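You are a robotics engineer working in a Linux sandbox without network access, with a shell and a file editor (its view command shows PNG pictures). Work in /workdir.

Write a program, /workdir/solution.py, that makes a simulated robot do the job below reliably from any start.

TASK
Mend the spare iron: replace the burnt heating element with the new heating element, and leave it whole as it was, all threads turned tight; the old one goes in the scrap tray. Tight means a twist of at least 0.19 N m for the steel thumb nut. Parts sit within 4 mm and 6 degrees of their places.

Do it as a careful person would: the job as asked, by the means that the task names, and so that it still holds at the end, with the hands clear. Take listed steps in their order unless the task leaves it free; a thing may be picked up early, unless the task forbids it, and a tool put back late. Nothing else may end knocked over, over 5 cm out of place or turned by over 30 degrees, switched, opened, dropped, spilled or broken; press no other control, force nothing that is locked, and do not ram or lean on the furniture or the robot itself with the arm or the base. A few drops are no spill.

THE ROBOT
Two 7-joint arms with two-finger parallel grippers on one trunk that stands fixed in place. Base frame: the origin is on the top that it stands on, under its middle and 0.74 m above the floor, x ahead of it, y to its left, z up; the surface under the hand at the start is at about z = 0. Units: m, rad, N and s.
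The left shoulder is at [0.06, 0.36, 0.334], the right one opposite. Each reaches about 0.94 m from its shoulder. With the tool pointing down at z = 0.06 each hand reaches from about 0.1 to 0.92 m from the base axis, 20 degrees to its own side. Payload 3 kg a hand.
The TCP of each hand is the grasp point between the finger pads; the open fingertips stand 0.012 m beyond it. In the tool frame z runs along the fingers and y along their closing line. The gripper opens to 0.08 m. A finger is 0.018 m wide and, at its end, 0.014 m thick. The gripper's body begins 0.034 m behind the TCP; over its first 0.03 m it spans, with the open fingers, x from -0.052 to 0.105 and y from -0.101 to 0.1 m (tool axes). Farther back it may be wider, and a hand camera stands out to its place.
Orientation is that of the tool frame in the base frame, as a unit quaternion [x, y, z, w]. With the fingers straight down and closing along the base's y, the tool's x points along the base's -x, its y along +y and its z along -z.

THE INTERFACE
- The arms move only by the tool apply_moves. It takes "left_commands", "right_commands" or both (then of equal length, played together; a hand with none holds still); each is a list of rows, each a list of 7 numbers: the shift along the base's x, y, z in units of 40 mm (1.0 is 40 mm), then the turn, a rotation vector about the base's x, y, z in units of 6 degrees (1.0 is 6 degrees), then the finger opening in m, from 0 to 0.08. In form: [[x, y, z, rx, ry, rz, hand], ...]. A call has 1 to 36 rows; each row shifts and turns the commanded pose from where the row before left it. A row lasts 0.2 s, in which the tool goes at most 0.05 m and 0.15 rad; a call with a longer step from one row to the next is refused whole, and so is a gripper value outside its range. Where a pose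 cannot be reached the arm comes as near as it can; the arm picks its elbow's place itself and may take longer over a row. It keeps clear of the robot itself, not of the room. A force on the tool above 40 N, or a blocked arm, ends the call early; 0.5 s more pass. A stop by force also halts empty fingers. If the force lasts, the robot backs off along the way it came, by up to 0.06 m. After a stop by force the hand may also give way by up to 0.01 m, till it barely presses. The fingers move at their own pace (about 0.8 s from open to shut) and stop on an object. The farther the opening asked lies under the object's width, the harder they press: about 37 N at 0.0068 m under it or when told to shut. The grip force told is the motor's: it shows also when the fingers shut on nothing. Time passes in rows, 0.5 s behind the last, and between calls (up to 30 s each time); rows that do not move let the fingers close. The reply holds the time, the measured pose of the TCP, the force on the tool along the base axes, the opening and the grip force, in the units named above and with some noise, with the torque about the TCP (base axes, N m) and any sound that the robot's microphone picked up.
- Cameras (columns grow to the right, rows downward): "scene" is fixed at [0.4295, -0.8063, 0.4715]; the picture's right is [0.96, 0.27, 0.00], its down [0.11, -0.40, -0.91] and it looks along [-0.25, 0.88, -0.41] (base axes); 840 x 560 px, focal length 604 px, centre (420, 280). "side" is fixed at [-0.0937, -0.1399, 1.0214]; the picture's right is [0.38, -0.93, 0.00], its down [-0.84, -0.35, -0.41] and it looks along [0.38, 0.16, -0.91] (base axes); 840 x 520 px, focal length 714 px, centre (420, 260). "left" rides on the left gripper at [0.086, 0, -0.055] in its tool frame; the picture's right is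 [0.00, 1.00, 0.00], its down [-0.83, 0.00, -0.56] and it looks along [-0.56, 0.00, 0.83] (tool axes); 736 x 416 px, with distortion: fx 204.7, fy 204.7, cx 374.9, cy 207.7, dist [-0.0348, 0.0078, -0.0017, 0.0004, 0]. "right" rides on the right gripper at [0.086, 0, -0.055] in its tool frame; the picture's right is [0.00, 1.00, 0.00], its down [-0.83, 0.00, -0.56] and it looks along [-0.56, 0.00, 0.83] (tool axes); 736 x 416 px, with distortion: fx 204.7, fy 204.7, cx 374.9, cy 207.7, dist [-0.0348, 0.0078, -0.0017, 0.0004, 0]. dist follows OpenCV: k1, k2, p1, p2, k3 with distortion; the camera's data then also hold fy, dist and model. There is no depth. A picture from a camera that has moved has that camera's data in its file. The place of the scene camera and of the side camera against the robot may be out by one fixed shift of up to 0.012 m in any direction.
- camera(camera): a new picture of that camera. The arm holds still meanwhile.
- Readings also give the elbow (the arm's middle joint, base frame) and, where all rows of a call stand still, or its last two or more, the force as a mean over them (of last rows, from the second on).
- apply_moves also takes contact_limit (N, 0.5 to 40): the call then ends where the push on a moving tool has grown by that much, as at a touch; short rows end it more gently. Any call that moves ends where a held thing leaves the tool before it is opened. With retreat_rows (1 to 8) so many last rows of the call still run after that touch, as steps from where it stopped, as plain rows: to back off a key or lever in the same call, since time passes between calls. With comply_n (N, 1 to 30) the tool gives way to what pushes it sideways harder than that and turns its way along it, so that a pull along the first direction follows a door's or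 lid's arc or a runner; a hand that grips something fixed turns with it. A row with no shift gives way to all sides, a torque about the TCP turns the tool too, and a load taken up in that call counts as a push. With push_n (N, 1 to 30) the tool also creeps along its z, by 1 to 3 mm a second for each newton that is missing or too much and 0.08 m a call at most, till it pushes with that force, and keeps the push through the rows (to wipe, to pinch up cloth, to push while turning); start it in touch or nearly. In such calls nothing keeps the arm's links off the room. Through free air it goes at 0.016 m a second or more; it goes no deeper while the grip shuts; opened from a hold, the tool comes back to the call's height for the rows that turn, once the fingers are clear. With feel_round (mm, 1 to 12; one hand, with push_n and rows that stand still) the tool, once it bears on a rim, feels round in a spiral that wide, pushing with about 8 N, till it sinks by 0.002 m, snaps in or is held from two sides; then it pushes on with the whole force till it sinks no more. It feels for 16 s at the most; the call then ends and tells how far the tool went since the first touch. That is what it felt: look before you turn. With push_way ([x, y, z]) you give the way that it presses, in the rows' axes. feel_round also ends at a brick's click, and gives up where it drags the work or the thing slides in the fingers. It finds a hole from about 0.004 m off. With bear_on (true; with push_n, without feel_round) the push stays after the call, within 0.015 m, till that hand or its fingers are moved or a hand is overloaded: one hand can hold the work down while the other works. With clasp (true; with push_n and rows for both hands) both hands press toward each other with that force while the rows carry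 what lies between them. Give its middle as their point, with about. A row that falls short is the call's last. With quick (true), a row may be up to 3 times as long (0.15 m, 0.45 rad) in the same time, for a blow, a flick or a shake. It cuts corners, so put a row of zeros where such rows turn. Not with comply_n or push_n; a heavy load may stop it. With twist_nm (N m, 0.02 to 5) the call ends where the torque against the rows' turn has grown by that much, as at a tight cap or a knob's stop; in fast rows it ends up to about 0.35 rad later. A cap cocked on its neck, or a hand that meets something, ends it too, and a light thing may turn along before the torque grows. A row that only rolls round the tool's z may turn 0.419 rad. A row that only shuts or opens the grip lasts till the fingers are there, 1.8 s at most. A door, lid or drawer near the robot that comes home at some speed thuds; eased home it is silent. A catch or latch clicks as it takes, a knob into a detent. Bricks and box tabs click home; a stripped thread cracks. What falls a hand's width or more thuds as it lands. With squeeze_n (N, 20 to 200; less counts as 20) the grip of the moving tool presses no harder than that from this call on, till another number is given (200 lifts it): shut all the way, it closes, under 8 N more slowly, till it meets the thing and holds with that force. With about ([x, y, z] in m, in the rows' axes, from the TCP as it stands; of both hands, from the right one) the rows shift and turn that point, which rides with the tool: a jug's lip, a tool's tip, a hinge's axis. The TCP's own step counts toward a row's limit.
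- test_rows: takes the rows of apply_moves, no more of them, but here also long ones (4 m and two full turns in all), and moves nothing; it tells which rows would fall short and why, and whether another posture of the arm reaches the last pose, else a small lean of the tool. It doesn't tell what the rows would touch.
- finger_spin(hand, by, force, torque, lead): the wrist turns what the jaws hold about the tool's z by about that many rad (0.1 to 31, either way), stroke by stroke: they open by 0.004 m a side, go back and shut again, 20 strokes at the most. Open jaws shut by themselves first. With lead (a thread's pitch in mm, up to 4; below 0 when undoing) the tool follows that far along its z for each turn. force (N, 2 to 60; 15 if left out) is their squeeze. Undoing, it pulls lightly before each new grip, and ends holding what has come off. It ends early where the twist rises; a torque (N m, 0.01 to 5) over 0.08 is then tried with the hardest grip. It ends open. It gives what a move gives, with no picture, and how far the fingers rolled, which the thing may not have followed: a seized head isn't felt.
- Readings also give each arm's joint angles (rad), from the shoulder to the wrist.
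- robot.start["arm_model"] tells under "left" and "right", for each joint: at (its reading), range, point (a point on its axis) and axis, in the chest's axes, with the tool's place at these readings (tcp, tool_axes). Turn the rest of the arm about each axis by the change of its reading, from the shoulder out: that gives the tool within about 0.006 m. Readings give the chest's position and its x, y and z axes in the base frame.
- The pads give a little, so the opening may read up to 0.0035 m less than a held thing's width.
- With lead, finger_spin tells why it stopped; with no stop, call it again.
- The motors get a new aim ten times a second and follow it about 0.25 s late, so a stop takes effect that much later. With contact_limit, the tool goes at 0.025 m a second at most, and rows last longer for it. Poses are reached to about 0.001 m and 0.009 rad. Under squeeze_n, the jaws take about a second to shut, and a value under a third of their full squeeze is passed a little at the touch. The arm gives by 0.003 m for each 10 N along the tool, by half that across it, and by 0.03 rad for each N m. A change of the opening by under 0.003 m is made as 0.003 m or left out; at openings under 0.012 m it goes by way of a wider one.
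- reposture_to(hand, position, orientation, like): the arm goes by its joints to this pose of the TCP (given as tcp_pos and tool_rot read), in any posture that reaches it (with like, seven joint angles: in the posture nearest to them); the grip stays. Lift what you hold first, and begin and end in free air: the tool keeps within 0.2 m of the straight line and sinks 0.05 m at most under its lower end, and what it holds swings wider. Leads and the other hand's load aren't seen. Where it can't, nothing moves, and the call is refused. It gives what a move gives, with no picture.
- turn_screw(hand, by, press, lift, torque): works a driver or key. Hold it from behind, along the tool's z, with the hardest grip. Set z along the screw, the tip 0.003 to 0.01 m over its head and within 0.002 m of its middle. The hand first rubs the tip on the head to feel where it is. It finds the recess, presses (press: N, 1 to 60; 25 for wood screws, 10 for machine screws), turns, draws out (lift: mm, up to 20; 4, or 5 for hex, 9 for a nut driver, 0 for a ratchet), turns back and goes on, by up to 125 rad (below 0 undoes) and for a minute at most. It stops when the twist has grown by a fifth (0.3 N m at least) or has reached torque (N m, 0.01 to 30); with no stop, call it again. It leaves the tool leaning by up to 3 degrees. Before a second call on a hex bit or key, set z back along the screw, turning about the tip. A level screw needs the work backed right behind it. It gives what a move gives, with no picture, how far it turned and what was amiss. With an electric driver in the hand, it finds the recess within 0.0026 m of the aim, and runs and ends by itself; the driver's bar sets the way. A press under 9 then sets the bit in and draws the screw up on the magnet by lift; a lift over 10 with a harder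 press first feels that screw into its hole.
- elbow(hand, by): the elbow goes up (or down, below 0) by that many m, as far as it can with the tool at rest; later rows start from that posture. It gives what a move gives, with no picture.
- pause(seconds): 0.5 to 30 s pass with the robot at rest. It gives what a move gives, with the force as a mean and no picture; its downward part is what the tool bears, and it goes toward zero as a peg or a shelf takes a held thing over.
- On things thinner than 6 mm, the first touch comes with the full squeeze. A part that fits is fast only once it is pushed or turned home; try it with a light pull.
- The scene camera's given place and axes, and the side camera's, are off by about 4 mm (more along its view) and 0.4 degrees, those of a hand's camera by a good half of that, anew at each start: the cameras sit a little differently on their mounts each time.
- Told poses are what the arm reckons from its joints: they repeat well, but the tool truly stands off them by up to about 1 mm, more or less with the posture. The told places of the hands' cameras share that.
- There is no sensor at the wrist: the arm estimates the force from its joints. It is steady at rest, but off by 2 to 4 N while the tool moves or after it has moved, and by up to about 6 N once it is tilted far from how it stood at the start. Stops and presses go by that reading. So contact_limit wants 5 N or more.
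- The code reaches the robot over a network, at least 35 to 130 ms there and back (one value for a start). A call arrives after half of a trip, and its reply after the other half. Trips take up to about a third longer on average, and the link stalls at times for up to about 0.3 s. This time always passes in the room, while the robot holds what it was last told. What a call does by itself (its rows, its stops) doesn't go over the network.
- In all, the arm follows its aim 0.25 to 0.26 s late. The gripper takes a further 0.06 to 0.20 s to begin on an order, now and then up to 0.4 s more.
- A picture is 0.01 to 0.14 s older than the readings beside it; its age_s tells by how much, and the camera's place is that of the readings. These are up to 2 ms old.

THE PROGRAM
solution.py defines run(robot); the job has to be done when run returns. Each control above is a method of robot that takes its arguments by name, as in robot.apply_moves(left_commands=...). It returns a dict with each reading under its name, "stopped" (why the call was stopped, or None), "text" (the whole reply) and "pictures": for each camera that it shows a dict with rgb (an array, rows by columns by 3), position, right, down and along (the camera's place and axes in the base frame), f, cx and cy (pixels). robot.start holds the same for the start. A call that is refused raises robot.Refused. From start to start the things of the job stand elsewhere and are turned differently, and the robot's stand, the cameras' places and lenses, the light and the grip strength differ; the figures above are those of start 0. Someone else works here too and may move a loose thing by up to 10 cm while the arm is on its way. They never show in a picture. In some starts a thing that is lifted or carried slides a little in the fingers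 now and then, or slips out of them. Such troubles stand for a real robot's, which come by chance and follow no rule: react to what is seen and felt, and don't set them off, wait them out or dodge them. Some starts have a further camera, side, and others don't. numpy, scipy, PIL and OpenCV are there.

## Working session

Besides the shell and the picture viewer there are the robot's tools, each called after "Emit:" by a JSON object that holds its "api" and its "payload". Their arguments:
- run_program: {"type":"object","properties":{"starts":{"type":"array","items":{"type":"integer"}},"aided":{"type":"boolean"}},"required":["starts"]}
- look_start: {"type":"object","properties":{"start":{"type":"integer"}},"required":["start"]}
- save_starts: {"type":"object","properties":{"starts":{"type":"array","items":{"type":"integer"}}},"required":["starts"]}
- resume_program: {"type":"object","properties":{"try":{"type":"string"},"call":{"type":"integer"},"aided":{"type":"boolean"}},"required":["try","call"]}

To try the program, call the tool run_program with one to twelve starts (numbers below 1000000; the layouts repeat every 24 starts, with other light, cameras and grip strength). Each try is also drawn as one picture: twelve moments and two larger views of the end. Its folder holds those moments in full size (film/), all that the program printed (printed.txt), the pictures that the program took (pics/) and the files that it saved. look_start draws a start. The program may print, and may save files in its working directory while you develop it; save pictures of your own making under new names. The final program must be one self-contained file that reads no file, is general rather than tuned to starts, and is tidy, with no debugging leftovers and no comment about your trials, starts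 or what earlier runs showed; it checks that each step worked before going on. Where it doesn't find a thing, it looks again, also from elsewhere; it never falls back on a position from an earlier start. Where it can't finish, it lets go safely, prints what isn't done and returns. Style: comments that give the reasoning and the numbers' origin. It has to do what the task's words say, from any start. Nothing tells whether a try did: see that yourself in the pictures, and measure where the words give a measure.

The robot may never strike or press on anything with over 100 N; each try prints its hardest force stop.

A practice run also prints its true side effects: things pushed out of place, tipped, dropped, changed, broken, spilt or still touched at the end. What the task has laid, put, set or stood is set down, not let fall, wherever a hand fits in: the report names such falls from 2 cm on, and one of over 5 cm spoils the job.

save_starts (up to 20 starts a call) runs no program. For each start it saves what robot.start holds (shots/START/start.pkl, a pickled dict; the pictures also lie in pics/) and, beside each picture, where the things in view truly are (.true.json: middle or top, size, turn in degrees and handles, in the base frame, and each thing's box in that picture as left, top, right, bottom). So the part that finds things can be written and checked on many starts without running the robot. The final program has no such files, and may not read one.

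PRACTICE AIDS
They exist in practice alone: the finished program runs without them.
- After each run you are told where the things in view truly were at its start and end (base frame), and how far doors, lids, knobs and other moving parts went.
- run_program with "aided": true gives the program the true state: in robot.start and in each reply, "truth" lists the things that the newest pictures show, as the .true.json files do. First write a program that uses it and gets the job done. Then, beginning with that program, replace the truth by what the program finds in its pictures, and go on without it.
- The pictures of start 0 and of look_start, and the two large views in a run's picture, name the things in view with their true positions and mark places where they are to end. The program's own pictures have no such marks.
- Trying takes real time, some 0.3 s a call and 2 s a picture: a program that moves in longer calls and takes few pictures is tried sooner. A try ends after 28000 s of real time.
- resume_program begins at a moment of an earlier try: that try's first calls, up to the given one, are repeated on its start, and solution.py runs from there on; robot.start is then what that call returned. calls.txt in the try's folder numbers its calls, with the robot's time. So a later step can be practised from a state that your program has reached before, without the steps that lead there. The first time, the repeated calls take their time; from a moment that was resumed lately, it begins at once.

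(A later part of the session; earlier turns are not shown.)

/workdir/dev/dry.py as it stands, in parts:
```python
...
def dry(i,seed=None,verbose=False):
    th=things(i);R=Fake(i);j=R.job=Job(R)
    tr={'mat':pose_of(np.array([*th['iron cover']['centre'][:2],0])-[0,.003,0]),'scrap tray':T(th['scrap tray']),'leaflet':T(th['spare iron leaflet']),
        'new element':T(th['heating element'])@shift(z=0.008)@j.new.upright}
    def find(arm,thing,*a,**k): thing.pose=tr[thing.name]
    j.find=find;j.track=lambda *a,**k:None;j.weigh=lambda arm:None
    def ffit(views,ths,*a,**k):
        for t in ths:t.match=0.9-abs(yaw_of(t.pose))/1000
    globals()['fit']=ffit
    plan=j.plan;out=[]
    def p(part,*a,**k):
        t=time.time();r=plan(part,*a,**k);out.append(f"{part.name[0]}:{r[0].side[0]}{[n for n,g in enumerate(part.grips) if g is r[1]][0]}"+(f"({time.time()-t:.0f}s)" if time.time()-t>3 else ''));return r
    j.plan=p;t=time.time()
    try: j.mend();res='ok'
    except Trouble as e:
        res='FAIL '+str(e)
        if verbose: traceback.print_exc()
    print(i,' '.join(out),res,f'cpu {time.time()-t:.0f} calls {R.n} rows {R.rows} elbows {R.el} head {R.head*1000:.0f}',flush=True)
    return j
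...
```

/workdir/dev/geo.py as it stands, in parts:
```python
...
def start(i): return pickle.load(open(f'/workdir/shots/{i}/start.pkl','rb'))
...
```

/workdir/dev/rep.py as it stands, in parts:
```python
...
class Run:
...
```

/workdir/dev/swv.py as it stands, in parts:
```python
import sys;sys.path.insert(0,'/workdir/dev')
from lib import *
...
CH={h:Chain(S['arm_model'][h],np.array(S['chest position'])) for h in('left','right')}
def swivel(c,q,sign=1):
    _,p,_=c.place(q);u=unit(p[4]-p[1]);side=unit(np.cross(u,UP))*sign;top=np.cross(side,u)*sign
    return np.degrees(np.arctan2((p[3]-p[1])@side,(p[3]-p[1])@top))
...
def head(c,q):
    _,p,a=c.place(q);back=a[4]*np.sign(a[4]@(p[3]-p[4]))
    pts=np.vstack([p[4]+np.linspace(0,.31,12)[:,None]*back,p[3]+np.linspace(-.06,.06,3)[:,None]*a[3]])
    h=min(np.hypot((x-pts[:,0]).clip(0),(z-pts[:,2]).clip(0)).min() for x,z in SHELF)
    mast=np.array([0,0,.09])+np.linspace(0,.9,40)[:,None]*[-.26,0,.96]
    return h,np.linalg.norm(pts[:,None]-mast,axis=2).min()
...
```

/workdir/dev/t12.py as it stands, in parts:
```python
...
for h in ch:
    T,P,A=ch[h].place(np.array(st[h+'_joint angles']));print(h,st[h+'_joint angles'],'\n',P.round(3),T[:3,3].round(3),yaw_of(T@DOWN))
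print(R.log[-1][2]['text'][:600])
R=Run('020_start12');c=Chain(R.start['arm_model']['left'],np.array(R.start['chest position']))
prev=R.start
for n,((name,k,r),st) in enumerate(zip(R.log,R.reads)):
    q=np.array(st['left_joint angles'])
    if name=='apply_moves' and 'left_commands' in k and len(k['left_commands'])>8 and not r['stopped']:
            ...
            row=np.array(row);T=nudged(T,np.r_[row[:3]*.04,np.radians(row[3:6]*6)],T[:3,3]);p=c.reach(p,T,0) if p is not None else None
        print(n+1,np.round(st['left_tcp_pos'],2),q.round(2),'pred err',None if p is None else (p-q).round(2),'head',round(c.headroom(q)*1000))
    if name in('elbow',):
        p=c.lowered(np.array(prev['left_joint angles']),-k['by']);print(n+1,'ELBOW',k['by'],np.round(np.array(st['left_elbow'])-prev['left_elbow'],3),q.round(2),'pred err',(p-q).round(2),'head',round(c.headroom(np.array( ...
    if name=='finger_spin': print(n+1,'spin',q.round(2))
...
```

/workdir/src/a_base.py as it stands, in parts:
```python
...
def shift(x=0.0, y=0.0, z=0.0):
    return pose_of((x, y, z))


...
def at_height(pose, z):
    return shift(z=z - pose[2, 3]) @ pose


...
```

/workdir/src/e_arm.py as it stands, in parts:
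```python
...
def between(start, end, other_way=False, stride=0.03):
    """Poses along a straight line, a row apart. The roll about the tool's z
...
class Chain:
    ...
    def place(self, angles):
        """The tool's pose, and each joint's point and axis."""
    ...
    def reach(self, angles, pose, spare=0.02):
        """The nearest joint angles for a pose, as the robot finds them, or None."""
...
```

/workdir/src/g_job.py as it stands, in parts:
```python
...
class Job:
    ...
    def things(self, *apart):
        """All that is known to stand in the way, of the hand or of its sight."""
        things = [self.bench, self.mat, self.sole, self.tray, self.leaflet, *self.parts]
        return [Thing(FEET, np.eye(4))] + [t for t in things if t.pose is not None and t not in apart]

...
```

```bash
cd /workdir; cat > /tmp/t.py <<'E'
import sys;sys.path.insert(0,'/workdir/dev')
from swv import *
from rep import Run
for i in range(0,28):
    s=start(i);o=[]
    for h,sg in(('left',1),('right',-1)):
        q=np.array(s[h+'_joint angles']);c=CH[h]
        q2=q
        T=c.place(q)[0]
        for p in between(T,at_height(shift(x=-.07)@T,.29)): q2=c.reach(q2,p) if q2 is not None else None
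        o.append(f"{np.round(s[h+'_tcp_pos'],2)} q2 {q[1]:.2f} sw {swivel(c,q,sg):4.0f} hd {head(c,q)[0]*1000:.0f} -> "+(f"{swivel(c,q2,sg):4.0f} {head(c,q2)[0]*1000:.0f}" if q2 is not None else 'x'))
    print(i,things(i)['iron cover']['centre'][0],' | '.join(o))
r=Run('020_start12')
for n,(name,k,rep) in enumerate(r.log):
    if name=='elbow':
        a,b=r.reads[n-1],r.reads[n];c=CH['left']
        print(n,k['by'],round(b['left_elbow'][2]-a['left_elbow'][2],3),round(swivel(c,np.array(a['left_joint angles']))),round(swivel(c,np.array(b['left_joint angles']))),round(b['t']-a['t'],1),(np.subtract(b['left_tcp_pos'],a['left_tcp_pos'])*1000).round(1))
print(np.round(r.reads[-1]['right_joint angles'],2),swivel(CH['right'],np.array(r.reads[-1]['right_joint angles']),-1),r.reads[-1]['right_elbow'])
E
OMP_NUM_THREADS=1 python3 /tmp/t.py
```

```text
0 0.235 [0.4  0.1  0.37] q2 -0.41 sw    4 hd 64 ->    7 138 | [ 0.42 -0.25  0.39] q2 -0.58 sw    6 hd 64 ->    8 157
1 0.235 [0.41 0.05 0.34] q2 -0.26 sw    2 hd 63 ->    4 115 | [ 0.41 -0.38  0.31] q2 -0.59 sw    1 hd 113 ->    1 170
2 0.285 [0.47 0.14 0.4 ] q2 -0.30 sw    4 hd 30 ->    6 104 | [ 0.48 -0.24  0.35] q2 -0.36 sw    4 hd 51 ->    6 114
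3 0.235 [0.41 0.07 0.36] q2 -0.32 sw    4 hd 62 ->    7 125 | [ 0.43 -0.36  0.38] q2 -0.60 sw   -1 hd 66 ->   -1 158
4 0.235 [0.46 0.15 0.32] q2 -0.27 sw    5 hd 59 ->    8 111 | [ 0.4  -0.27  0.39] q2 -0.66 sw    6 hd 74 ->    9 173
5 0.335 [0.53 0.12 0.31] q2 -0.04 sw    0 hd 26 ->    2 60 | [ 0.57 -0.35  0.36] q2 -0.12 sw   -0 hd 14 ->   -0 55
6 0.335 [0.58 0.22 0.33] q2 -0.02 sw    0 hd 11 ->    1 45 | [ 0.43 -0.22  0.36] q2 -0.48 sw   -5 hd 66 ->   -4 133
7 0.235 [ 0.41 -0.01  0.38] q2 -0.21 sw   10 hd 48 ->   14 125 | [ 0.33 -0.43  0.32] q2 -0.95 sw  -22 hd 157 ->  -78 208
8 0.235 [ 0.41 -0.    0.3 ] q2 -0.10 sw    2 hd 62 ->    4 101 | [ 0.44 -0.46  0.39] q2 -0.51 sw   -1 hd 52 ->   -2 140
9 0.235 [0.41 0.04 0.38] q2 -0.28 sw    4 hd 47 ->    6 116 | [ 0.46 -0.32  0.31] q2 -0.42 sw    2 hd 78 ->    4 134
10 0.235 [0.41 0.03 0.33] q2 -0.20 sw    2 hd 62 ->    3 107 | [ 0.44 -0.35  0.39] q2 -0.56 sw   -1 hd 59 ->   -1 150
11 0.235 [0.41 0.02 0.38] q2 -0.25 sw    8 hd 47 ->   11 122 | [ 0.49 -0.43  0.33] q2 -0.36 sw  -10 hd 57 ->  -15 114
12 0.235 [0.4 0.1 0.4] q2 -0.42 sw    5 hd 47 ->    7 137 | [ 0.41 -0.26  0.39] q2 -0.61 sw    6 hd 65 ->    9 164
13 0.235 [0.4  0.08 0.37] q2 -0.36 sw    5 hd 60 ->    7 130 | [ 0.43 -0.22  0.32] q2 -0.45 sw    4 hd 89 ->    7 144
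14 0.285 [0.47 0.1  0.33] q2 -0.18 sw    2 hd 45 ->    5 91 | [ 0.4  -0.28  0.38] q2 -0.67 sw    4 hd 80 ->    6 176
15 0.285 [0.45 0.19 0.35] q2 -0.39 sw   -5 hd 54 ->   -5 113 | [ 0.42 -0.25  0.38] q2 -0.59 sw    6 hd 72 ->    8 161
16 0.335 [0.53 0.14 0.33] q2 -0.09 sw    1 hd 25 ->    2 64 | [ 0.58 -0.35  0.31] q2 -0.04 sw    0 hd 14 ->    0 50
17 0.285 [0.46 0.17 0.35] q2 -0.36 sw   -8 hd 48 ->   -8 100 | [ 0.47 -0.28  0.31] q2 -0.37 sw    2 hd 71 ->    4 124
18 0.335 [0.51 0.23 0.31] q2 -0.22 sw    2 hd 45 ->    4 92 | [ 0.45 -0.17  0.36] q2 -0.36 sw   -1 hd 50 ->    0 113
19 0.235 [0.46 0.14 0.37] q2 -0.34 sw   11 hd 52 ->   15 120 | [ 0.42 -0.24  0.38] q2 -0.56 sw    4 hd 69 ->    7 155
20 0.285 [0.48 0.08 0.33] q2 -0.14 sw    1 hd 38 ->    2 81 | [ 0.44 -0.35  0.34] q2 -0.54 sw    0 hd 84 ->    0 152
21 0.235 [0.46 0.16 0.31] q2 -0.29 sw    3 hd 63 ->    6 113 | [ 0.44 -0.21  0.35] q2 -0.51 sw  -15 hd 63 ->  -16 121
22 0.285 [0.48 0.08 0.38] q2 -0.17 sw    2 hd 25 ->    4 83 | [ 0.39 -0.28  0.4 ] q2 -0.70 sw    5 hd 66 ->    8 179
23 0.285 [0.47 0.12 0.3 ] q2 -0.17 sw    2 hd 52 ->    5 95 | [ 0.51 -0.36  0.36] q2 -0.32 sw   -0 hd 38 ->   -0 98
24 0.235 [0.46 0.15 0.35] q2 -0.31 sw    5 hd 55 ->    8 114 | [ 0.41 -0.26  0.36] q2 -0.59 sw   -1 hd 80 ->    0 160
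25 0.235 [0.41 0.05 0.3 ] q2 -0.21 sw    2 hd 71 ->    4 113 | [ 0.45 -0.34  0.33] q2 -0.49 sw    1 hd 84 ->    1 144
26 0.285 [0.47 0.14 0.37] q2 -0.29 sw    2 hd 40 ->    4 102 | [ 0.48 -0.32  0.36] q2 -0.41 sw    2 hd 54 ->    3 121
27 0.235 [0.41 0.05 0.3 ] q2 -0.20 sw    2 hd 71 ->    4 113 | [ 0.47 -0.5   0.37] q2 -0.44 sw  -16 hd 53 ->  -20 128
17 -0.03 -0.023 12 26 3.9 [-0.2  0.   0. ]
21 -0.03 -0.029 -26 -39 1.1 [0.3 0.  0.1]
33 -0.03 -0.027 -13 -26 1.2 [-0.1  0.2 -0.1]
66 -0.1 -0.09 31 55 1.3 [ 0.  -0.2  0.3]
113 -0.03 -0.024 41 47 1.1 [ 0.1  0.  -0.1]
115 -0.03 -0.03 18 31 1.1 [-0.4 -0.5 -0.1]
166 -0.06 -0.056 -9 -38 1.9 [ 0.7 -0.1  0.9]
168 -0.03 -0.026 -15 -28 1.2 [ 0.5 -0.1  0.2]
179 -0.06 -0.063 -28 -45 1.5 [0.2 0.1 0. ]
183 -0.03 -0.028 -53 -60 1.1 [-0.1  0.   0.1]
212 -0.03 -0.031 -56 -63 1.1 [0.2 0.2 0.2]
270 -0.03 -0.025 -43 -50 1.1 [ 0.  -0.1  0.2]
[-0.69 -0.79 -0.41  2.81 -0.33  1.1   0.22] -20.674253964182466 [-0.093, -0.2761, 0.6101]
```

```bash
cd /workdir; grep -l feel_round runs/*/solution.py; grep -h -i "feel\|felt" runs/01[4-9]*/printed.txt | cut -c1-250 | head; cat runs/016_start0/printed.txt | cut -c1-200 | tail -30; cat runs/017_start0/printed.txt | cut -c1-200 | tail -40; sed -n 120,200p runs/020_start12/printed.txt | cut -c1-200 | grep -a "contact_limit\|!!\|Not"
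```

```text
runs/015_start0/solution.py
runs/016_start0/solution.py
  felt to [ 0.0011 -0.0009 -0.0989] ['the left tool went since the first touch: [-0.0005, 0.0001, -0.0775]', 'stopped in row 4 (left hand): it sank and bears again, or is held from two sides; the commanded pose is now the measured one']
  felt to [ 0.0006 -0.0004 -0.086 ] ['the left tool went since the first touch: [-0.0027, -0.0001, -0.0787]']
  felt to [-0.001  -0.0005 -0.0864] ['the left tool went since the first touch: [0.0018, 0.0002, -0.0791]']
  felt to [ 0.0008  0.0009 -0.023 ] ['the left tool went since the first touch: [0.0004, -0.0012, -0.0151]', 'stopped in row 4 (left hand): it sank and bears again, or is held from two sides; the commanded pose is now the measured one']
  felt to [ 0.0003 -0.0014 -0.0878] ['the left tool went since the first touch: [0.0001, 0.0017, -0.0794]']
  felt to [-0.0003 -0.0013 -0.1015] ['the left tool went since the first touch: [-0.0009, -0.001, -0.074]']
  felt to [ 0.0009  0.0002 -0.092 ] ['the left tool went since the first touch: [0.0022, 0.0, -0.0796]']
  felt to [-0.0002  0.001  -0.0892] ['the left tool went since the first touch: [-0.0046, 0.0016, -0.0773]']
  felt to [ 0.0008 -0.0002 -0.0952] ['the left tool went since the first touch: [-0.002, 0.0003, -0.0761]', 'stopped in row 4 (left hand): it sank and bears again, or is held from two sides; the commanded pose is now the measured one']
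  felt to [-0.0006  0.0001 -0.0864] ['the left tool went since the first touch: [0.0015, 0.0009, -0.0789]']
go t=488.7 l p=[0.2339, -0.0404, 0.1226] e=[1.1, 0.5, -89.8] F=[-0.6, -1.0, -0.3] w=0.0301 g=37.6  sh=(86, -2)  the left tool went since the first touch: [0.0015, 0.0009, -0.0789]
  felt to [-0.0006  0.0001 -0.0864] ['the left tool went since the first touch: [0.0015, 0.0009, -0.0789]']
   T iron handle [0.235, -0.041, 0.098] [0.135, 0.055, 0.074] -90.0 1 [0.06, 0.136] {}
try 0 0.002 0 sank 0.0297 [ 0.0004  0.0019 -0.0297] [0.9, -3.1, -1.2]
   T iron handle [0.235, -0.039, 0.154] [0.135, 0.055, 0.074] -90.0 0 [0.117, 0.192] {}
go t=502.8 l p=[0.2348, -0.0435, 0.2026] e=[0.2, 0.2, -89.9] F=[0.3, -1.7, 0.5] w=0.0301 g=37.0  sh=(128, 2) stopped in row 5 (left hand):  
try 0 -0.003 0 sank 0.0064 [ 0.0003 -0.003  -0.0064] [0.3, -1.7, 0.5]
go t=512.6 l p=[0.2346, -0.0409, 0.1224] e=[0.2, -1.0, -89.8] F=[0.0, -0.3, -0.6] w=0.0301 g=37.4  sh=(86, -2)  the left tool went since the first touch: [-0.0002, 0.003, -0.0797]
  felt to [ 0.0001 -0.0004 -0.0866] ['the left tool went since the first touch: [-0.0002, 0.003, -0.0797]']
   T iron handle [0.235, -0.042, 0.098] [0.135, 0.055, 0.074] -90.0 1 [0.06, 0.135] {}
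go t=521.0 l p=[0.2345, -0.0405, 0.1907] e=[-0.2, -0.1, -87.7] F=[-0.8, -0.1, -1.5] w=0.0301 g=36.5  sh=(124, 2) stopped in row 12 (left hand): 
try 0 0 2 sank 0.0183 [ 0.      0.     -0.0183] [-0.8, -0.1, -1.5]
go t=529.9 l p=[0.2349, -0.0405, 0.1135] e=[-0.1, -1.1, -90.2] F=[-1.0, -0.8, 0.1] w=0.0301 g=36.7  sh=(81, -3) stopped in row 4 (left hand):  the left tool went since the first touch: [0.0002, 0.0002
  felt to [ 0.0004  0.     -0.0955] ['the left tool went since the first touch: [0.0002, 0.0002, -0.0759]', 'stopped in row 4 (left hand): it sank and bears again, or is held from two sides; the comma
   T iron handle [0.235, -0.041, 0.089] [0.135, 0.055, 0.074] -90.0 0 [0.052, 0.126] {}
go t=537.9 l p=[0.2339, -0.0408, 0.2013] e=[0.0, 0.2, -85.9] F=[0.3, -0.5, 0.5] w=0.0301 g=36.7  sh=(131, 3) stopped in row 7 (left hand):  
try 0 0 4 sank 0.0077 [-0.0006 -0.0003 -0.0077] [0.3, -0.5, 0.5]
go t=550.0 l p=[0.2356, -0.0411, 0.1208] e=[-0.0, -2.1, -89.1] F=[1.4, 0.5, -1.7] w=0.0301 g=36.8  sh=(84, -2)  the left tool went since the first touch: [0.0017, 0.0001, -0.0798]
  felt to [ 0.0011 -0.0006 -0.0882] ['the left tool went since the first touch: [0.0017, 0.0001, -0.0798]']
   T iron handle [0.236, -0.042, 0.096] [0.135, 0.055, 0.074] -89.0 0 [0.059, 0.133] {}
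go t=557.4 l p=[0.238, -0.0405, 0.1998] e=[-0.2, 0.3, -89.7] F=[-2.1, 0.9, -1.2] w=0.0301 g=37.8  sh=(128, 3) stopped in row 6 (left hand):  
try 0.0045 0 0 sank 0.0092 [ 0.0035  0.     -0.0092] [-2.1, 0.9, -1.2]
go t=566.4 l p=[0.2354, -0.0385, 0.1723] e=[0.4, -4.5, -88.5] F=[-1.2, 0.3, 0.4] w=0.0301 g=37.1  sh=(122, 2) stopped in row 4 (left hand):  the left tool went since the first touch: [-0.003, 0.0024, 
  felt to [ 0.0009  0.002  -0.0367] ['the left tool went since the first touch: [-0.003, 0.0024, -0.0189]', 'stopped in row 4 (left hand): it sank and bears again, or is held from two sides; the comma
   T iron handle [0.236, -0.04, 0.148] [0.135, 0.055, 0.074] -88.0 3 [0.107, 0.189] {}
go t=572.6 l p=[0.2342, -0.0409, 0.1742] e=[0.1, 0.1, -89.6] F=[0.4, -1.3, -0.6] w=0.0301 g=36.9  sh=(117, 1) stopped in row 11 (left hand): 
go t=573.6 l p=[0.2342, -0.0409, 0.1743] e=[0.1, 0.1, -89.6] F=[0.0, -0.7, 0.8] w=0.045 g=0.1  sh=(117, 1)  
   T iron cover [0.236, -0.046, 0.044] [0.21, 0.109, 0.052] -90.0 0 [0.018, 0.07] {}
   T iron handle [0.237, -0.041, 0.089] [0.135, 0.055, 0.074] -90.0 0 [0.052, 0.126] {}
   T spare iron sole [0.236, -0.05, 0.074] [0.222, 0.12, 0.133] -90.0 0 [0.008, 0.141] {}
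go t=251.2 l p=[0.2349, 0.0082, 0.1469] e=[0.2, -0.2, 0.2] F=[-0.7, 0.8, -0.7] w=0.0253 g=20.3  sh=(128, 3) stopped in row 17 (left hand): 
go t=252.6 l p=[0.2349, 0.0082, 0.1469] e=[0.2, -0.2, 0.2] F=[-1.0, 1.3, -0.9] w=0.0253 g=20.6  sh=(128, 3)  
   T steel thumb nut [0.235, 0.008, 0.14] [0.026, 0.025, 0.017] -99.0 0 [0.132, 0.149] {}
   T steel thumb nut [0.235, -0.09, 0.134] [0.026, 0.025, 0.017] -90.0 0 [0.126, 0.143] {}
spin t=316.7 l p=[0.2348, 0.0087, 0.1426] e=[0.3, -0.8, 109.9] F=[-0.7, 0.7, 0.9] w=0.039 g=0.1  sh=(114, 1)  fingers rolled: 20.071 | strokes: 7
   T steel thumb nut [0.235, 0.008, 0.137] [0.026, 0.025, 0.017] -171.0 0 [0.128, 0.145] {}
   T steel thumb nut [0.235, -0.09, 0.134] [0.026, 0.025, 0.017] -90.0 0 [0.126, 0.143] {}
   T spare iron sole [0.235, -0.05, 0.074] [0.222, 0.12, 0.133] -90.0 0 [0.008, 0.141] {}
spin t=378.1 l p=[0.2351, 0.0081, 0.1401] e=[-0.1, -1.2, 109.4] F=[-0.4, -0.1, 1.0] w=0.0395 g=0.1  sh=(113, 1)  fingers rolled: 15.708 | strokes: 6
   T steel thumb nut [0.235, 0.008, 0.134] [0.026, 0.025, 0.017] 1.0 0 [0.126, 0.143] {}
   T steel thumb nut [0.235, -0.09, 0.134] [0.026, 0.025, 0.017] -90.0 0 [0.126, 0.143] {}
   T spare iron sole [0.235, -0.05, 0.074] [0.222, 0.12, 0.133] -90.0 0 [0.008, 0.141] {}
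spin t=410.3 l p=[0.2347, 0.0079, 0.1393] e=[-0.2, 0.8, -125.8] F=[-0.1, 0.2, -0.1] w=0.0381 g=0.0  sh=(116, 2) the twist at the wrist rose to fingers rolled: 1.92 | strokes: 4
   T steel thumb nut [0.235, 0.008, 0.134] [0.026, 0.025, 0.017] -116.0 0 [0.126, 0.143] {}
   T steel thumb nut [0.235, -0.09, 0.134] [0.026, 0.025, 0.017] -90.0 0 [0.126, 0.143] {}
   T spare iron sole [0.235, -0.05, 0.074] [0.222, 0.12, 0.133] -90.0 0 [0.008, 0.141] {}
t: 410.3
left_tcp_pos: [0.2347, 0.0079, 0.1393]
left_tool_rot: [0.89, 0.455, 0.005, -0.005]
left_contact_force: [-0.1, 0.2, -0.1]
left_mean force: [-0.09, 0.09, -0.11]
left_moment: [-0.31, -0.01, -0.12]
left_gripper_width: 0.0381
left_finger_force: 0.0
left_joint angles: [0.658, -0.07, 0.466, 2.744, 0.047, 0.471, -1.115]
left_elbow: [0.078, 0.2989, 0.654]
right_tcp_pos: [0.3993, -0.4196, 0.3797]
right_tool_rot: [0.0, 1.0, 0.0, 0.0]
right_contact_force: [-2.6, 1.6, -0.9]
right_mean force: [-2.65, 1.68, -0.94]
right_moment: [-0.26, -0.24, 0.14]
right_gripper_width: 0.08
right_finger_force: 0.0
right_joint angles: [-0.01, -0.684, -0.138, 2.574, -0.093, 1.248, -0.089]
right_elbow: [-0.0761, -0.3699, 0.6312]
chest position: [-0.0001, 0.0001, 0.334]
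chest axes: [[1.0, 0.0, 0.0], [0.0, 1.0, 0.0], [0.0, 0.0, 1.0]]
fingers rolled: 1.92
strokes: 4
stopped: the twist at the wrist rose to the torque asked for
[249 p72 768s]    apply_moves {'contact_limit': 6} p=[0.2337, -0.0434, 0.1908] F=[2.2, -0.5, -1.7] w=0.03 STOP=stopped in row 4 (left hand): the force on the tool changed by as much 
[256 p74 780s]    apply_moves {'contact_limit': 6} p=[0.2354, -0.0408, 0.1212] F=[-0.1, -1.4, -2.5] w=0.03 STOP=stopped in row 21 (left hand): the force on the tool changed by as muc 
[263 p76 792s]    apply_moves {'contact_limit': 6} p=[0.2327, -0.0406, 0.1346] F=[1.0, -0.8, -2.1] w=0.03 STOP=stopped in row 18 (left hand): the force on the tool changed by as muc 
[269 p78 799s]    apply_moves {'contact_limit': 6} p=[0.2334, -0.0377, 0.2022] F=[0.9, -0.2, -0.3] w=0.03 STOP=stopped in row 7 (left hand): the force on the tool changed by as much 
[276 p80 806s]    apply_moves {'contact_limit': 6} p=[0.2335, -0.0458, 0.2023] F=[0.2, -0.8, -0.2] w=0.03 STOP=stopped in row 6 (left hand): the force on the tool changed by as much 
[278 p81 808s] !! bring: Trouble the handle does not go home
Not done: the handle does not go home
```

```bash
cd /workdir; cat runs/015_start0/printed.txt | cut -c1-260 | grep -av "^   T" | tail -40;  cat runs/017_start0/printed.txt | cut -c1-150 | grep -a "^go\|try" | head -40; for s in 0 5 11; do grep -a "!!\|Not\|contact_limit\|Error" runs/020_start$s/printed.txt | cut -c1-170 | tail -12; done
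```

```text
try 0 0 0 sank 0.0301 [ 0.0003 -0.0009 -0.0301] [-0.1, 0.2, -1.0]
go t=528.7 l p=[0.2361, -0.0412, 0.1456] e=[-0.2, 0.3, -54.9] F=[-0.6, -0.3, -1.6] w=0.031 g=36.9  sh=(281, 33) stopped in row 13 (left hand): 
try 0.0015 0 0 sank 0.0204 [ 0.0016 -0.001  -0.0204] [-0.6, -0.3, -1.6]
go t=539.2 l p=[0.2356, -0.0411, 0.0671] e=[-0.1, 0.1, -55.0] F=[0.6, -1.6, -2.0] w=0.031 g=37.2  sh=(307, 33) stopped in row 4 (left hand):  the left tool went since the first touch: [-0.0005, 0.0001, -0.0775]
  felt to [ 0.0011 -0.0009 -0.0989] ['the left tool went since the first touch: [-0.0005, 0.0001, -0.0775]', 'stopped in row 4 (left hand): it sank and bears again, or is held from two sides; the commanded pose is now the measured one']
go t=546.7 l p=[0.2372, -0.0404, 0.1598] e=[-0.1, 0.1, -55.0] F=[-0.2, 0.0, -2.2] w=0.031 g=37.4  sh=(271, 32) stopped in row 5 (left hand):  
try 0.003 0 0 sank 0.0062 [ 0.0027 -0.0002 -0.0062] [-0.2, 0.0, -2.2]
go t=556.9 l p=[0.2351, -0.0406, 0.08] e=[-0.1, 0.1, -55.0] F=[-1.4, 0.3, -1.0] w=0.031 g=37.2  sh=(294, 32)  the left tool went since the first touch: [-0.0027, -0.0001, -0.0787]
  felt to [ 0.0006 -0.0004 -0.086 ] ['the left tool went since the first touch: [-0.0027, -0.0001, -0.0787]']
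go t=564.2 l p=[0.2316, -0.0407, 0.1597] e=[0.1, 0.5, -55.0] F=[-1.2, -0.1, -1.8] w=0.031 g=37.4  sh=(269, 31) stopped in row 6 (left hand):  
try -0.003 0 0 sank 0.0063 [-0.0029 -0.0005 -0.0063] [-1.2, -0.1, -1.8]
go t=574.6 l p=[0.2335, -0.0407, 0.0796] e=[0.4, 0.3, -55.0] F=[0.7, 0.6, -1.3] w=0.0312 g=36.7  sh=(290, 30)  the left tool went since the first touch: [0.0018, 0.0002, -0.0791]
  felt to [-0.001  -0.0005 -0.0864] ['the left tool went since the first touch: [0.0018, 0.0002, -0.0791]']
go t=581.9 l p=[0.2348, -0.0378, 0.1587] e=[-0.1, 0.2, -55.0] F=[-0.4, 0.8, -2.1] w=0.0312 g=36.7  sh=(260, 29) stopped in row 6 (left hand):  
try 0 0.002 0 sank 0.0073 [ 0.0003  0.0024 -0.0073] [-0.4, 0.8, -2.1]
go t=586.5 l p=[0.2353, -0.0393, 0.143] e=[-0.2, 0.2, -55.0] F=[-0.6, -1.1, -0.3] w=0.0312 g=37.3  sh=(261, 28) stopped in row 4 (left hand):  the left tool went since the first touch: [0.0004, -0.0012, -0.0151]
  felt to [ 0.0008  0.0009 -0.023 ] ['the left tool went since the first touch: [0.0004, -0.0012, -0.0151]', 'stopped in row 4 (left hand): it sank and bears again, or is held from two sides; the commanded pose is now the measured one']
go t=591.2 l p=[0.2345, -0.0432, 0.1582] e=[-0.1, 0.2, -55.0] F=[-0.3, -0.2, -1.8] w=0.0312 g=37.2  sh=(257, 29) stopped in row 6 (left hand):  
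try 0 -0.003 0 sank 0.0078 [ 0.     -0.003  -0.0078] [-0.3, -0.2, -1.8]
go t=601.0 l p=[0.2348, -0.0416, 0.0782] e=[-0.1, 0.2, -55.0] F=[-0.3, 0.1, -0.8] w=0.0312 g=37.3  sh=(278, 28)  the left tool went since the first touch: [0.0001, 0.0017, -0.0794]
  felt to [ 0.0003 -0.0014 -0.0878] ['the left tool went since the first touch: [0.0001, 0.0017, -0.0794]']
go t=610.6 l p=[0.2353, -0.0404, 0.1395] e=[-0.0, 0.6, -52.9] F=[0.2, 1.0, 1.0] w=0.0312 g=37.4  sh=(255, 27) stopped in row 16 (left hand): 
try 0 0 2 sank 0.0265 [ 0.0008 -0.0002 -0.0265] [0.2, 1.0, 1.0]
go t=621.0 l p=[0.2342, -0.0415, 0.0645] e=[0.0, -1.8, -54.0] F=[-2.0, 2.3, 10.9] w=0.0312 g=37.3  sh=(280, 27)  the left tool went since the first touch: [-0.0009, -0.001, -0.074]
  felt to [-0.0003 -0.0013 -0.1015] ['the left tool went since the first touch: [-0.0009, -0.001, -0.074]']
go t=629.0 l p=[0.2336, -0.0401, 0.1549] e=[0.3, 0.4, -50.9] F=[-1.0, -1.0, -1.4] w=0.0312 g=36.9  sh=(255, 28) stopped in row 7 (left hand):  
try 0 0 4 sank 0.0111 [-0.0009  0.0001 -0.0111] [-1.0, -1.0, -1.4]
go t=645.6 l p=[0.2354, -0.04, 0.074] e=[0.8, 1.0, -53.3] F=[0.2, -0.5, -0.5] w=0.0312 g=37.2  sh=(273, 27)  the left tool went since the first touch: [0.0022, 0.0, -0.0796]
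  felt to [ 0.0009  0.0002 -0.092 ] ['the left tool went since the first touch: [0.0022, 0.0, -0.0796]']
go t=653.4 l p=[0.2388, -0.0409, 0.1565] e=[-0.2, 0.3, -55.2] F=[-0.8, -0.4, -1.6] w=0.0312 g=37.6  sh=(237, 24) stopped in row 8 (left hand):  
try 0.0045 0 0 sank 0.0095 [ 0.0043 -0.0007 -0.0095] [-0.8, -0.4, -1.6]
go t=673.4 l p=[0.2343, -0.0392, 0.0768] e=[0.7, 2.8, -53.1] F=[0.0, -1.2, -1.2] w=0.0312 g=37.2  sh=(265, 27)  the left tool went since the first touch: [-0.0046, 0.0016, -0.0773]
  felt to [-0.0002  0.001  -0.0892] ['the left tool went since the first touch: [-0.0046, 0.0016, -0.0773]']
go t=681.3 l p=[0.2349, -0.0403, 0.1422] e=[-0.3, 0.4, -54.7] F=[-0.8, 0.1, -1.4] w=0.0312 g=36.8  sh=(232, 22) stopped in row 9 (left hand):  
go t=682.3 l p=[0.2349, -0.0403, 0.1423] e=[-0.3, 0.4, -54.7] F=[-0.3, 0.1, 0.7] w=0.0451 g=0.0  sh=(231, 22)  
go t=192.6 l p=[0.2344, 0.0082, 0.152] e=[0.2, -0.7, 40.7] F=[-0.2, -0.5, -0.9] w=0.0254 g=21.4  sh=(138, 5)  
go t=194.3 l p=[0.2341, 0.0078, 0.1767] e=[0.2, -0.7, 40.7] F=[0.6, 0.2, -1.5] w=0.0254 g=21.8  sh=(160, 8)  
go t=196.6 l p=[0.2342, 0.0075, 0.1766] e=[0.1, -0.2, 0.1] F=[-0.7, -0.1, -0.8] w=0.0254 g=22.1  sh=(152, 6)  
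go t=198.0 l p=[0.2341, 0.0072, 0.162] e=[0.2, -0.2, 0.2] F=[-0.2, 0.3, -0.7] w=0.0254 g=22.8  sh=(142, 5)  
go t=202.1 l p=[0.2341, 0.0082, 0.1472] e=[0.2, -0.2, 0.2] F=[-0.6, 0.8, 0.4] w=0.0254 g=21.8  sh=(128, 3) stopped in row 17 (left hand): 
go t=203.6 l p=[0.2341, 0.0082, 0.1472] e=[0.2, -0.2, 0.2] F=[-0.5, 0.7, 0.1] w=0.0254 g=22.0  sh=(128, 3)  
go t=204.9 l p=[0.2341, 0.0078, 0.1599] e=[0.1, -0.2, 0.1] F=[-0.4, -0.2, -1.6] w=0.0254 g=21.4  sh=(140, 5)  
go t=206.3 l p=[0.2351, 0.0081, 0.1621] e=[0.1, -0.2, 0.2] F=[-0.4, 0.0, -0.8] w=0.0254 g=21.9  sh=(141, 5)  
go t=208.9 l p=[0.2349, 0.0082, 0.1562] e=[0.2, -0.2, 0.2] F=[0.1, 0.2, 0.3] w=0.0254 g=22.5  sh=(136, 4) stopped in row 10 (left hand): 
go t=210.3 l p=[0.2349, 0.0081, 0.1563] e=[0.1, -0.2, 0.2] F=[0.1, 0.4, 0.5] w=0.0254 g=21.8  sh=(137, 4)  
go t=211.6 l p=[0.2348, 0.0079, 0.1675] e=[0.1, -0.2, 0.2] F=[-0.4, 0.5, -0.4] w=0.0254 g=21.7  sh=(146, 5)  
go t=213.1 l p=[0.2366, 0.0077, 0.1616] e=[0.1, -0.2, 0.2] F=[0.0, -0.1, 0.4] w=0.0254 g=21.7  sh=(140, 5)  
go t=215.6 l p=[0.2367, 0.0077, 0.1558] e=[0.2, -0.2, 0.2] F=[-0.3, 1.1, 0.3] w=0.0254 g=22.3  sh=(135, 4) stopped in row 9 (left hand):  
go t=217.0 l p=[0.2367, 0.0076, 0.1558] e=[0.2, -0.2, 0.2] F=[-0.2, 1.1, 0.4] w=0.0254 g=21.9  sh=(135, 4)  
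go t=218.3 l p=[0.2365, 0.0077, 0.1681] e=[0.1, -0.2, 0.2] F=[-1.7, 1.2, -1.5] w=0.0254 g=21.6  sh=(145, 5)  
go t=219.7 l p=[0.2374, 0.0079, 0.1618] e=[0.1, -0.2, 0.2] F=[-0.3, 0.8, 0.1] w=0.0254 g=21.5  sh=(139, 5)  
go t=222.3 l p=[0.2378, 0.008, 0.1557] e=[0.2, -0.2, 0.2] F=[0.2, 0.9, 2.1] w=0.0253 g=22.0  sh=(134, 4) stopped in row 10 (left hand): 
go t=223.7 l p=[0.2378, 0.008, 0.1558] e=[0.2, -0.2, 0.2] F=[0.1, 0.7, 1.7] w=0.0253 g=21.6  sh=(134, 4)  
go t=225.1 l p=[0.2372, 0.0079, 0.1681] e=[0.1, -0.2, 0.2] F=[0.2, 0.3, -1.3] w=0.0253 g=21.4  sh=(144, 5)  
go t=226.5 l p=[0.2342, 0.0069, 0.162] e=[0.1, -0.2, 0.2] F=[0.3, 0.3, -0.3] w=0.0253 g=21.9  sh=(141, 5)  
go t=229.1 l p=[0.2345, 0.0074, 0.1558] e=[0.2, -0.2, 0.2] F=[-0.1, 0.3, 0.8] w=0.0253 g=21.7  sh=(136, 4) stopped in row 10 (left hand): 
go t=230.5 l p=[0.2346, 0.0074, 0.1559] e=[0.1, -0.2, 0.2] F=[-0.2, 0.3, 0.7] w=0.0253 g=21.8  sh=(136, 4)  
go t=231.8 l p=[0.2341, 0.0071, 0.1672] e=[0.1, -0.2, 0.1] F=[0.5, -0.2, -0.8] w=0.0253 g=21.4  sh=(146, 5)  
go t=233.2 l p=[0.2345, 0.0062, 0.1619] e=[0.1, -0.2, 0.2] F=[-0.3, -0.1, 0.2] w=0.0253 g=21.8  sh=(141, 5)  
go t=235.8 l p=[0.234, 0.006, 0.1556] e=[0.2, -0.2, 0.2] F=[0.1, 0.5, 2.4] w=0.0253 g=21.3  sh=(136, 4) stopped in row 10 (left hand): 
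go t=237.2 l p=[0.234, 0.006, 0.1559] e=[0.2, -0.2, 0.2] F=[0.2, 0.3, 2.4] w=0.0253 g=21.4  sh=(136, 4)  
go t=238.6 l p=[0.2338, 0.006, 0.1672] e=[0.1, -0.2, 0.1] F=[1.4, -1.3, -1.1] w=0.0253 g=21.0  sh=(146, 5)  
go t=240.0 l p=[0.2343, 0.0045, 0.1617] e=[0.1, -0.2, 0.2] F=[-0.2, -0.4, -0.3] w=0.0253 g=21.4  sh=(140, 5)  
go t=242.7 l p=[0.2346, 0.0047, 0.1555] e=[0.2, -0.2, 0.2] F=[0.0, 0.9, 1.8] w=0.0253 g=21.2  sh=(135, 4) stopped in row 11 (left hand): 
go t=244.1 l p=[0.2346, 0.0048, 0.1556] e=[0.2, -0.2, 0.2] F=[0.0, 0.8, 1.8] w=0.0253 g=21.3  sh=(135, 4)  
go t=245.5 l p=[0.234, 0.0047, 0.1673] e=[0.1, -0.2, 0.1] F=[0.9, 1.0, -1.8] w=0.0253 g=21.1  sh=(145, 5)  
go t=246.9 l p=[0.235, 0.0076, 0.1618] e=[0.2, -0.2, 0.2] F=[0.0, 0.7, 0.1] w=0.0253 g=21.2  sh=(141, 5)  
go t=251.2 l p=[0.2349, 0.0082, 0.1469] e=[0.2, -0.2, 0.2] F=[-0.7, 0.8, -0.7] w=0.0253 g=20.3  sh=(128, 3) stopped in row 17 (left hand): 
go t=252.6 l p=[0.2349, 0.0082, 0.1469] e=[0.2, -0.2, 0.2] F=[-1.0, 1.3, -0.9] w=0.0253 g=20.6  sh=(128, 3)  
[47 p15 298s] !! track: Astray the rear nut is not where it was
Not done: the rear nut is not where it was
[44 p13 282s]    apply_moves {'contact_limit': 6} p=[0.5341, 0.3507, 0.0154] F=[0.5, 0.6, 1.3] w=0.0252 STOP=stopped in row 3 (left hand): the force on the tool changed b
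[79 p22 552s] !! track: Astray the front nut is not where it was
Not done: the front nut is not where it was
```

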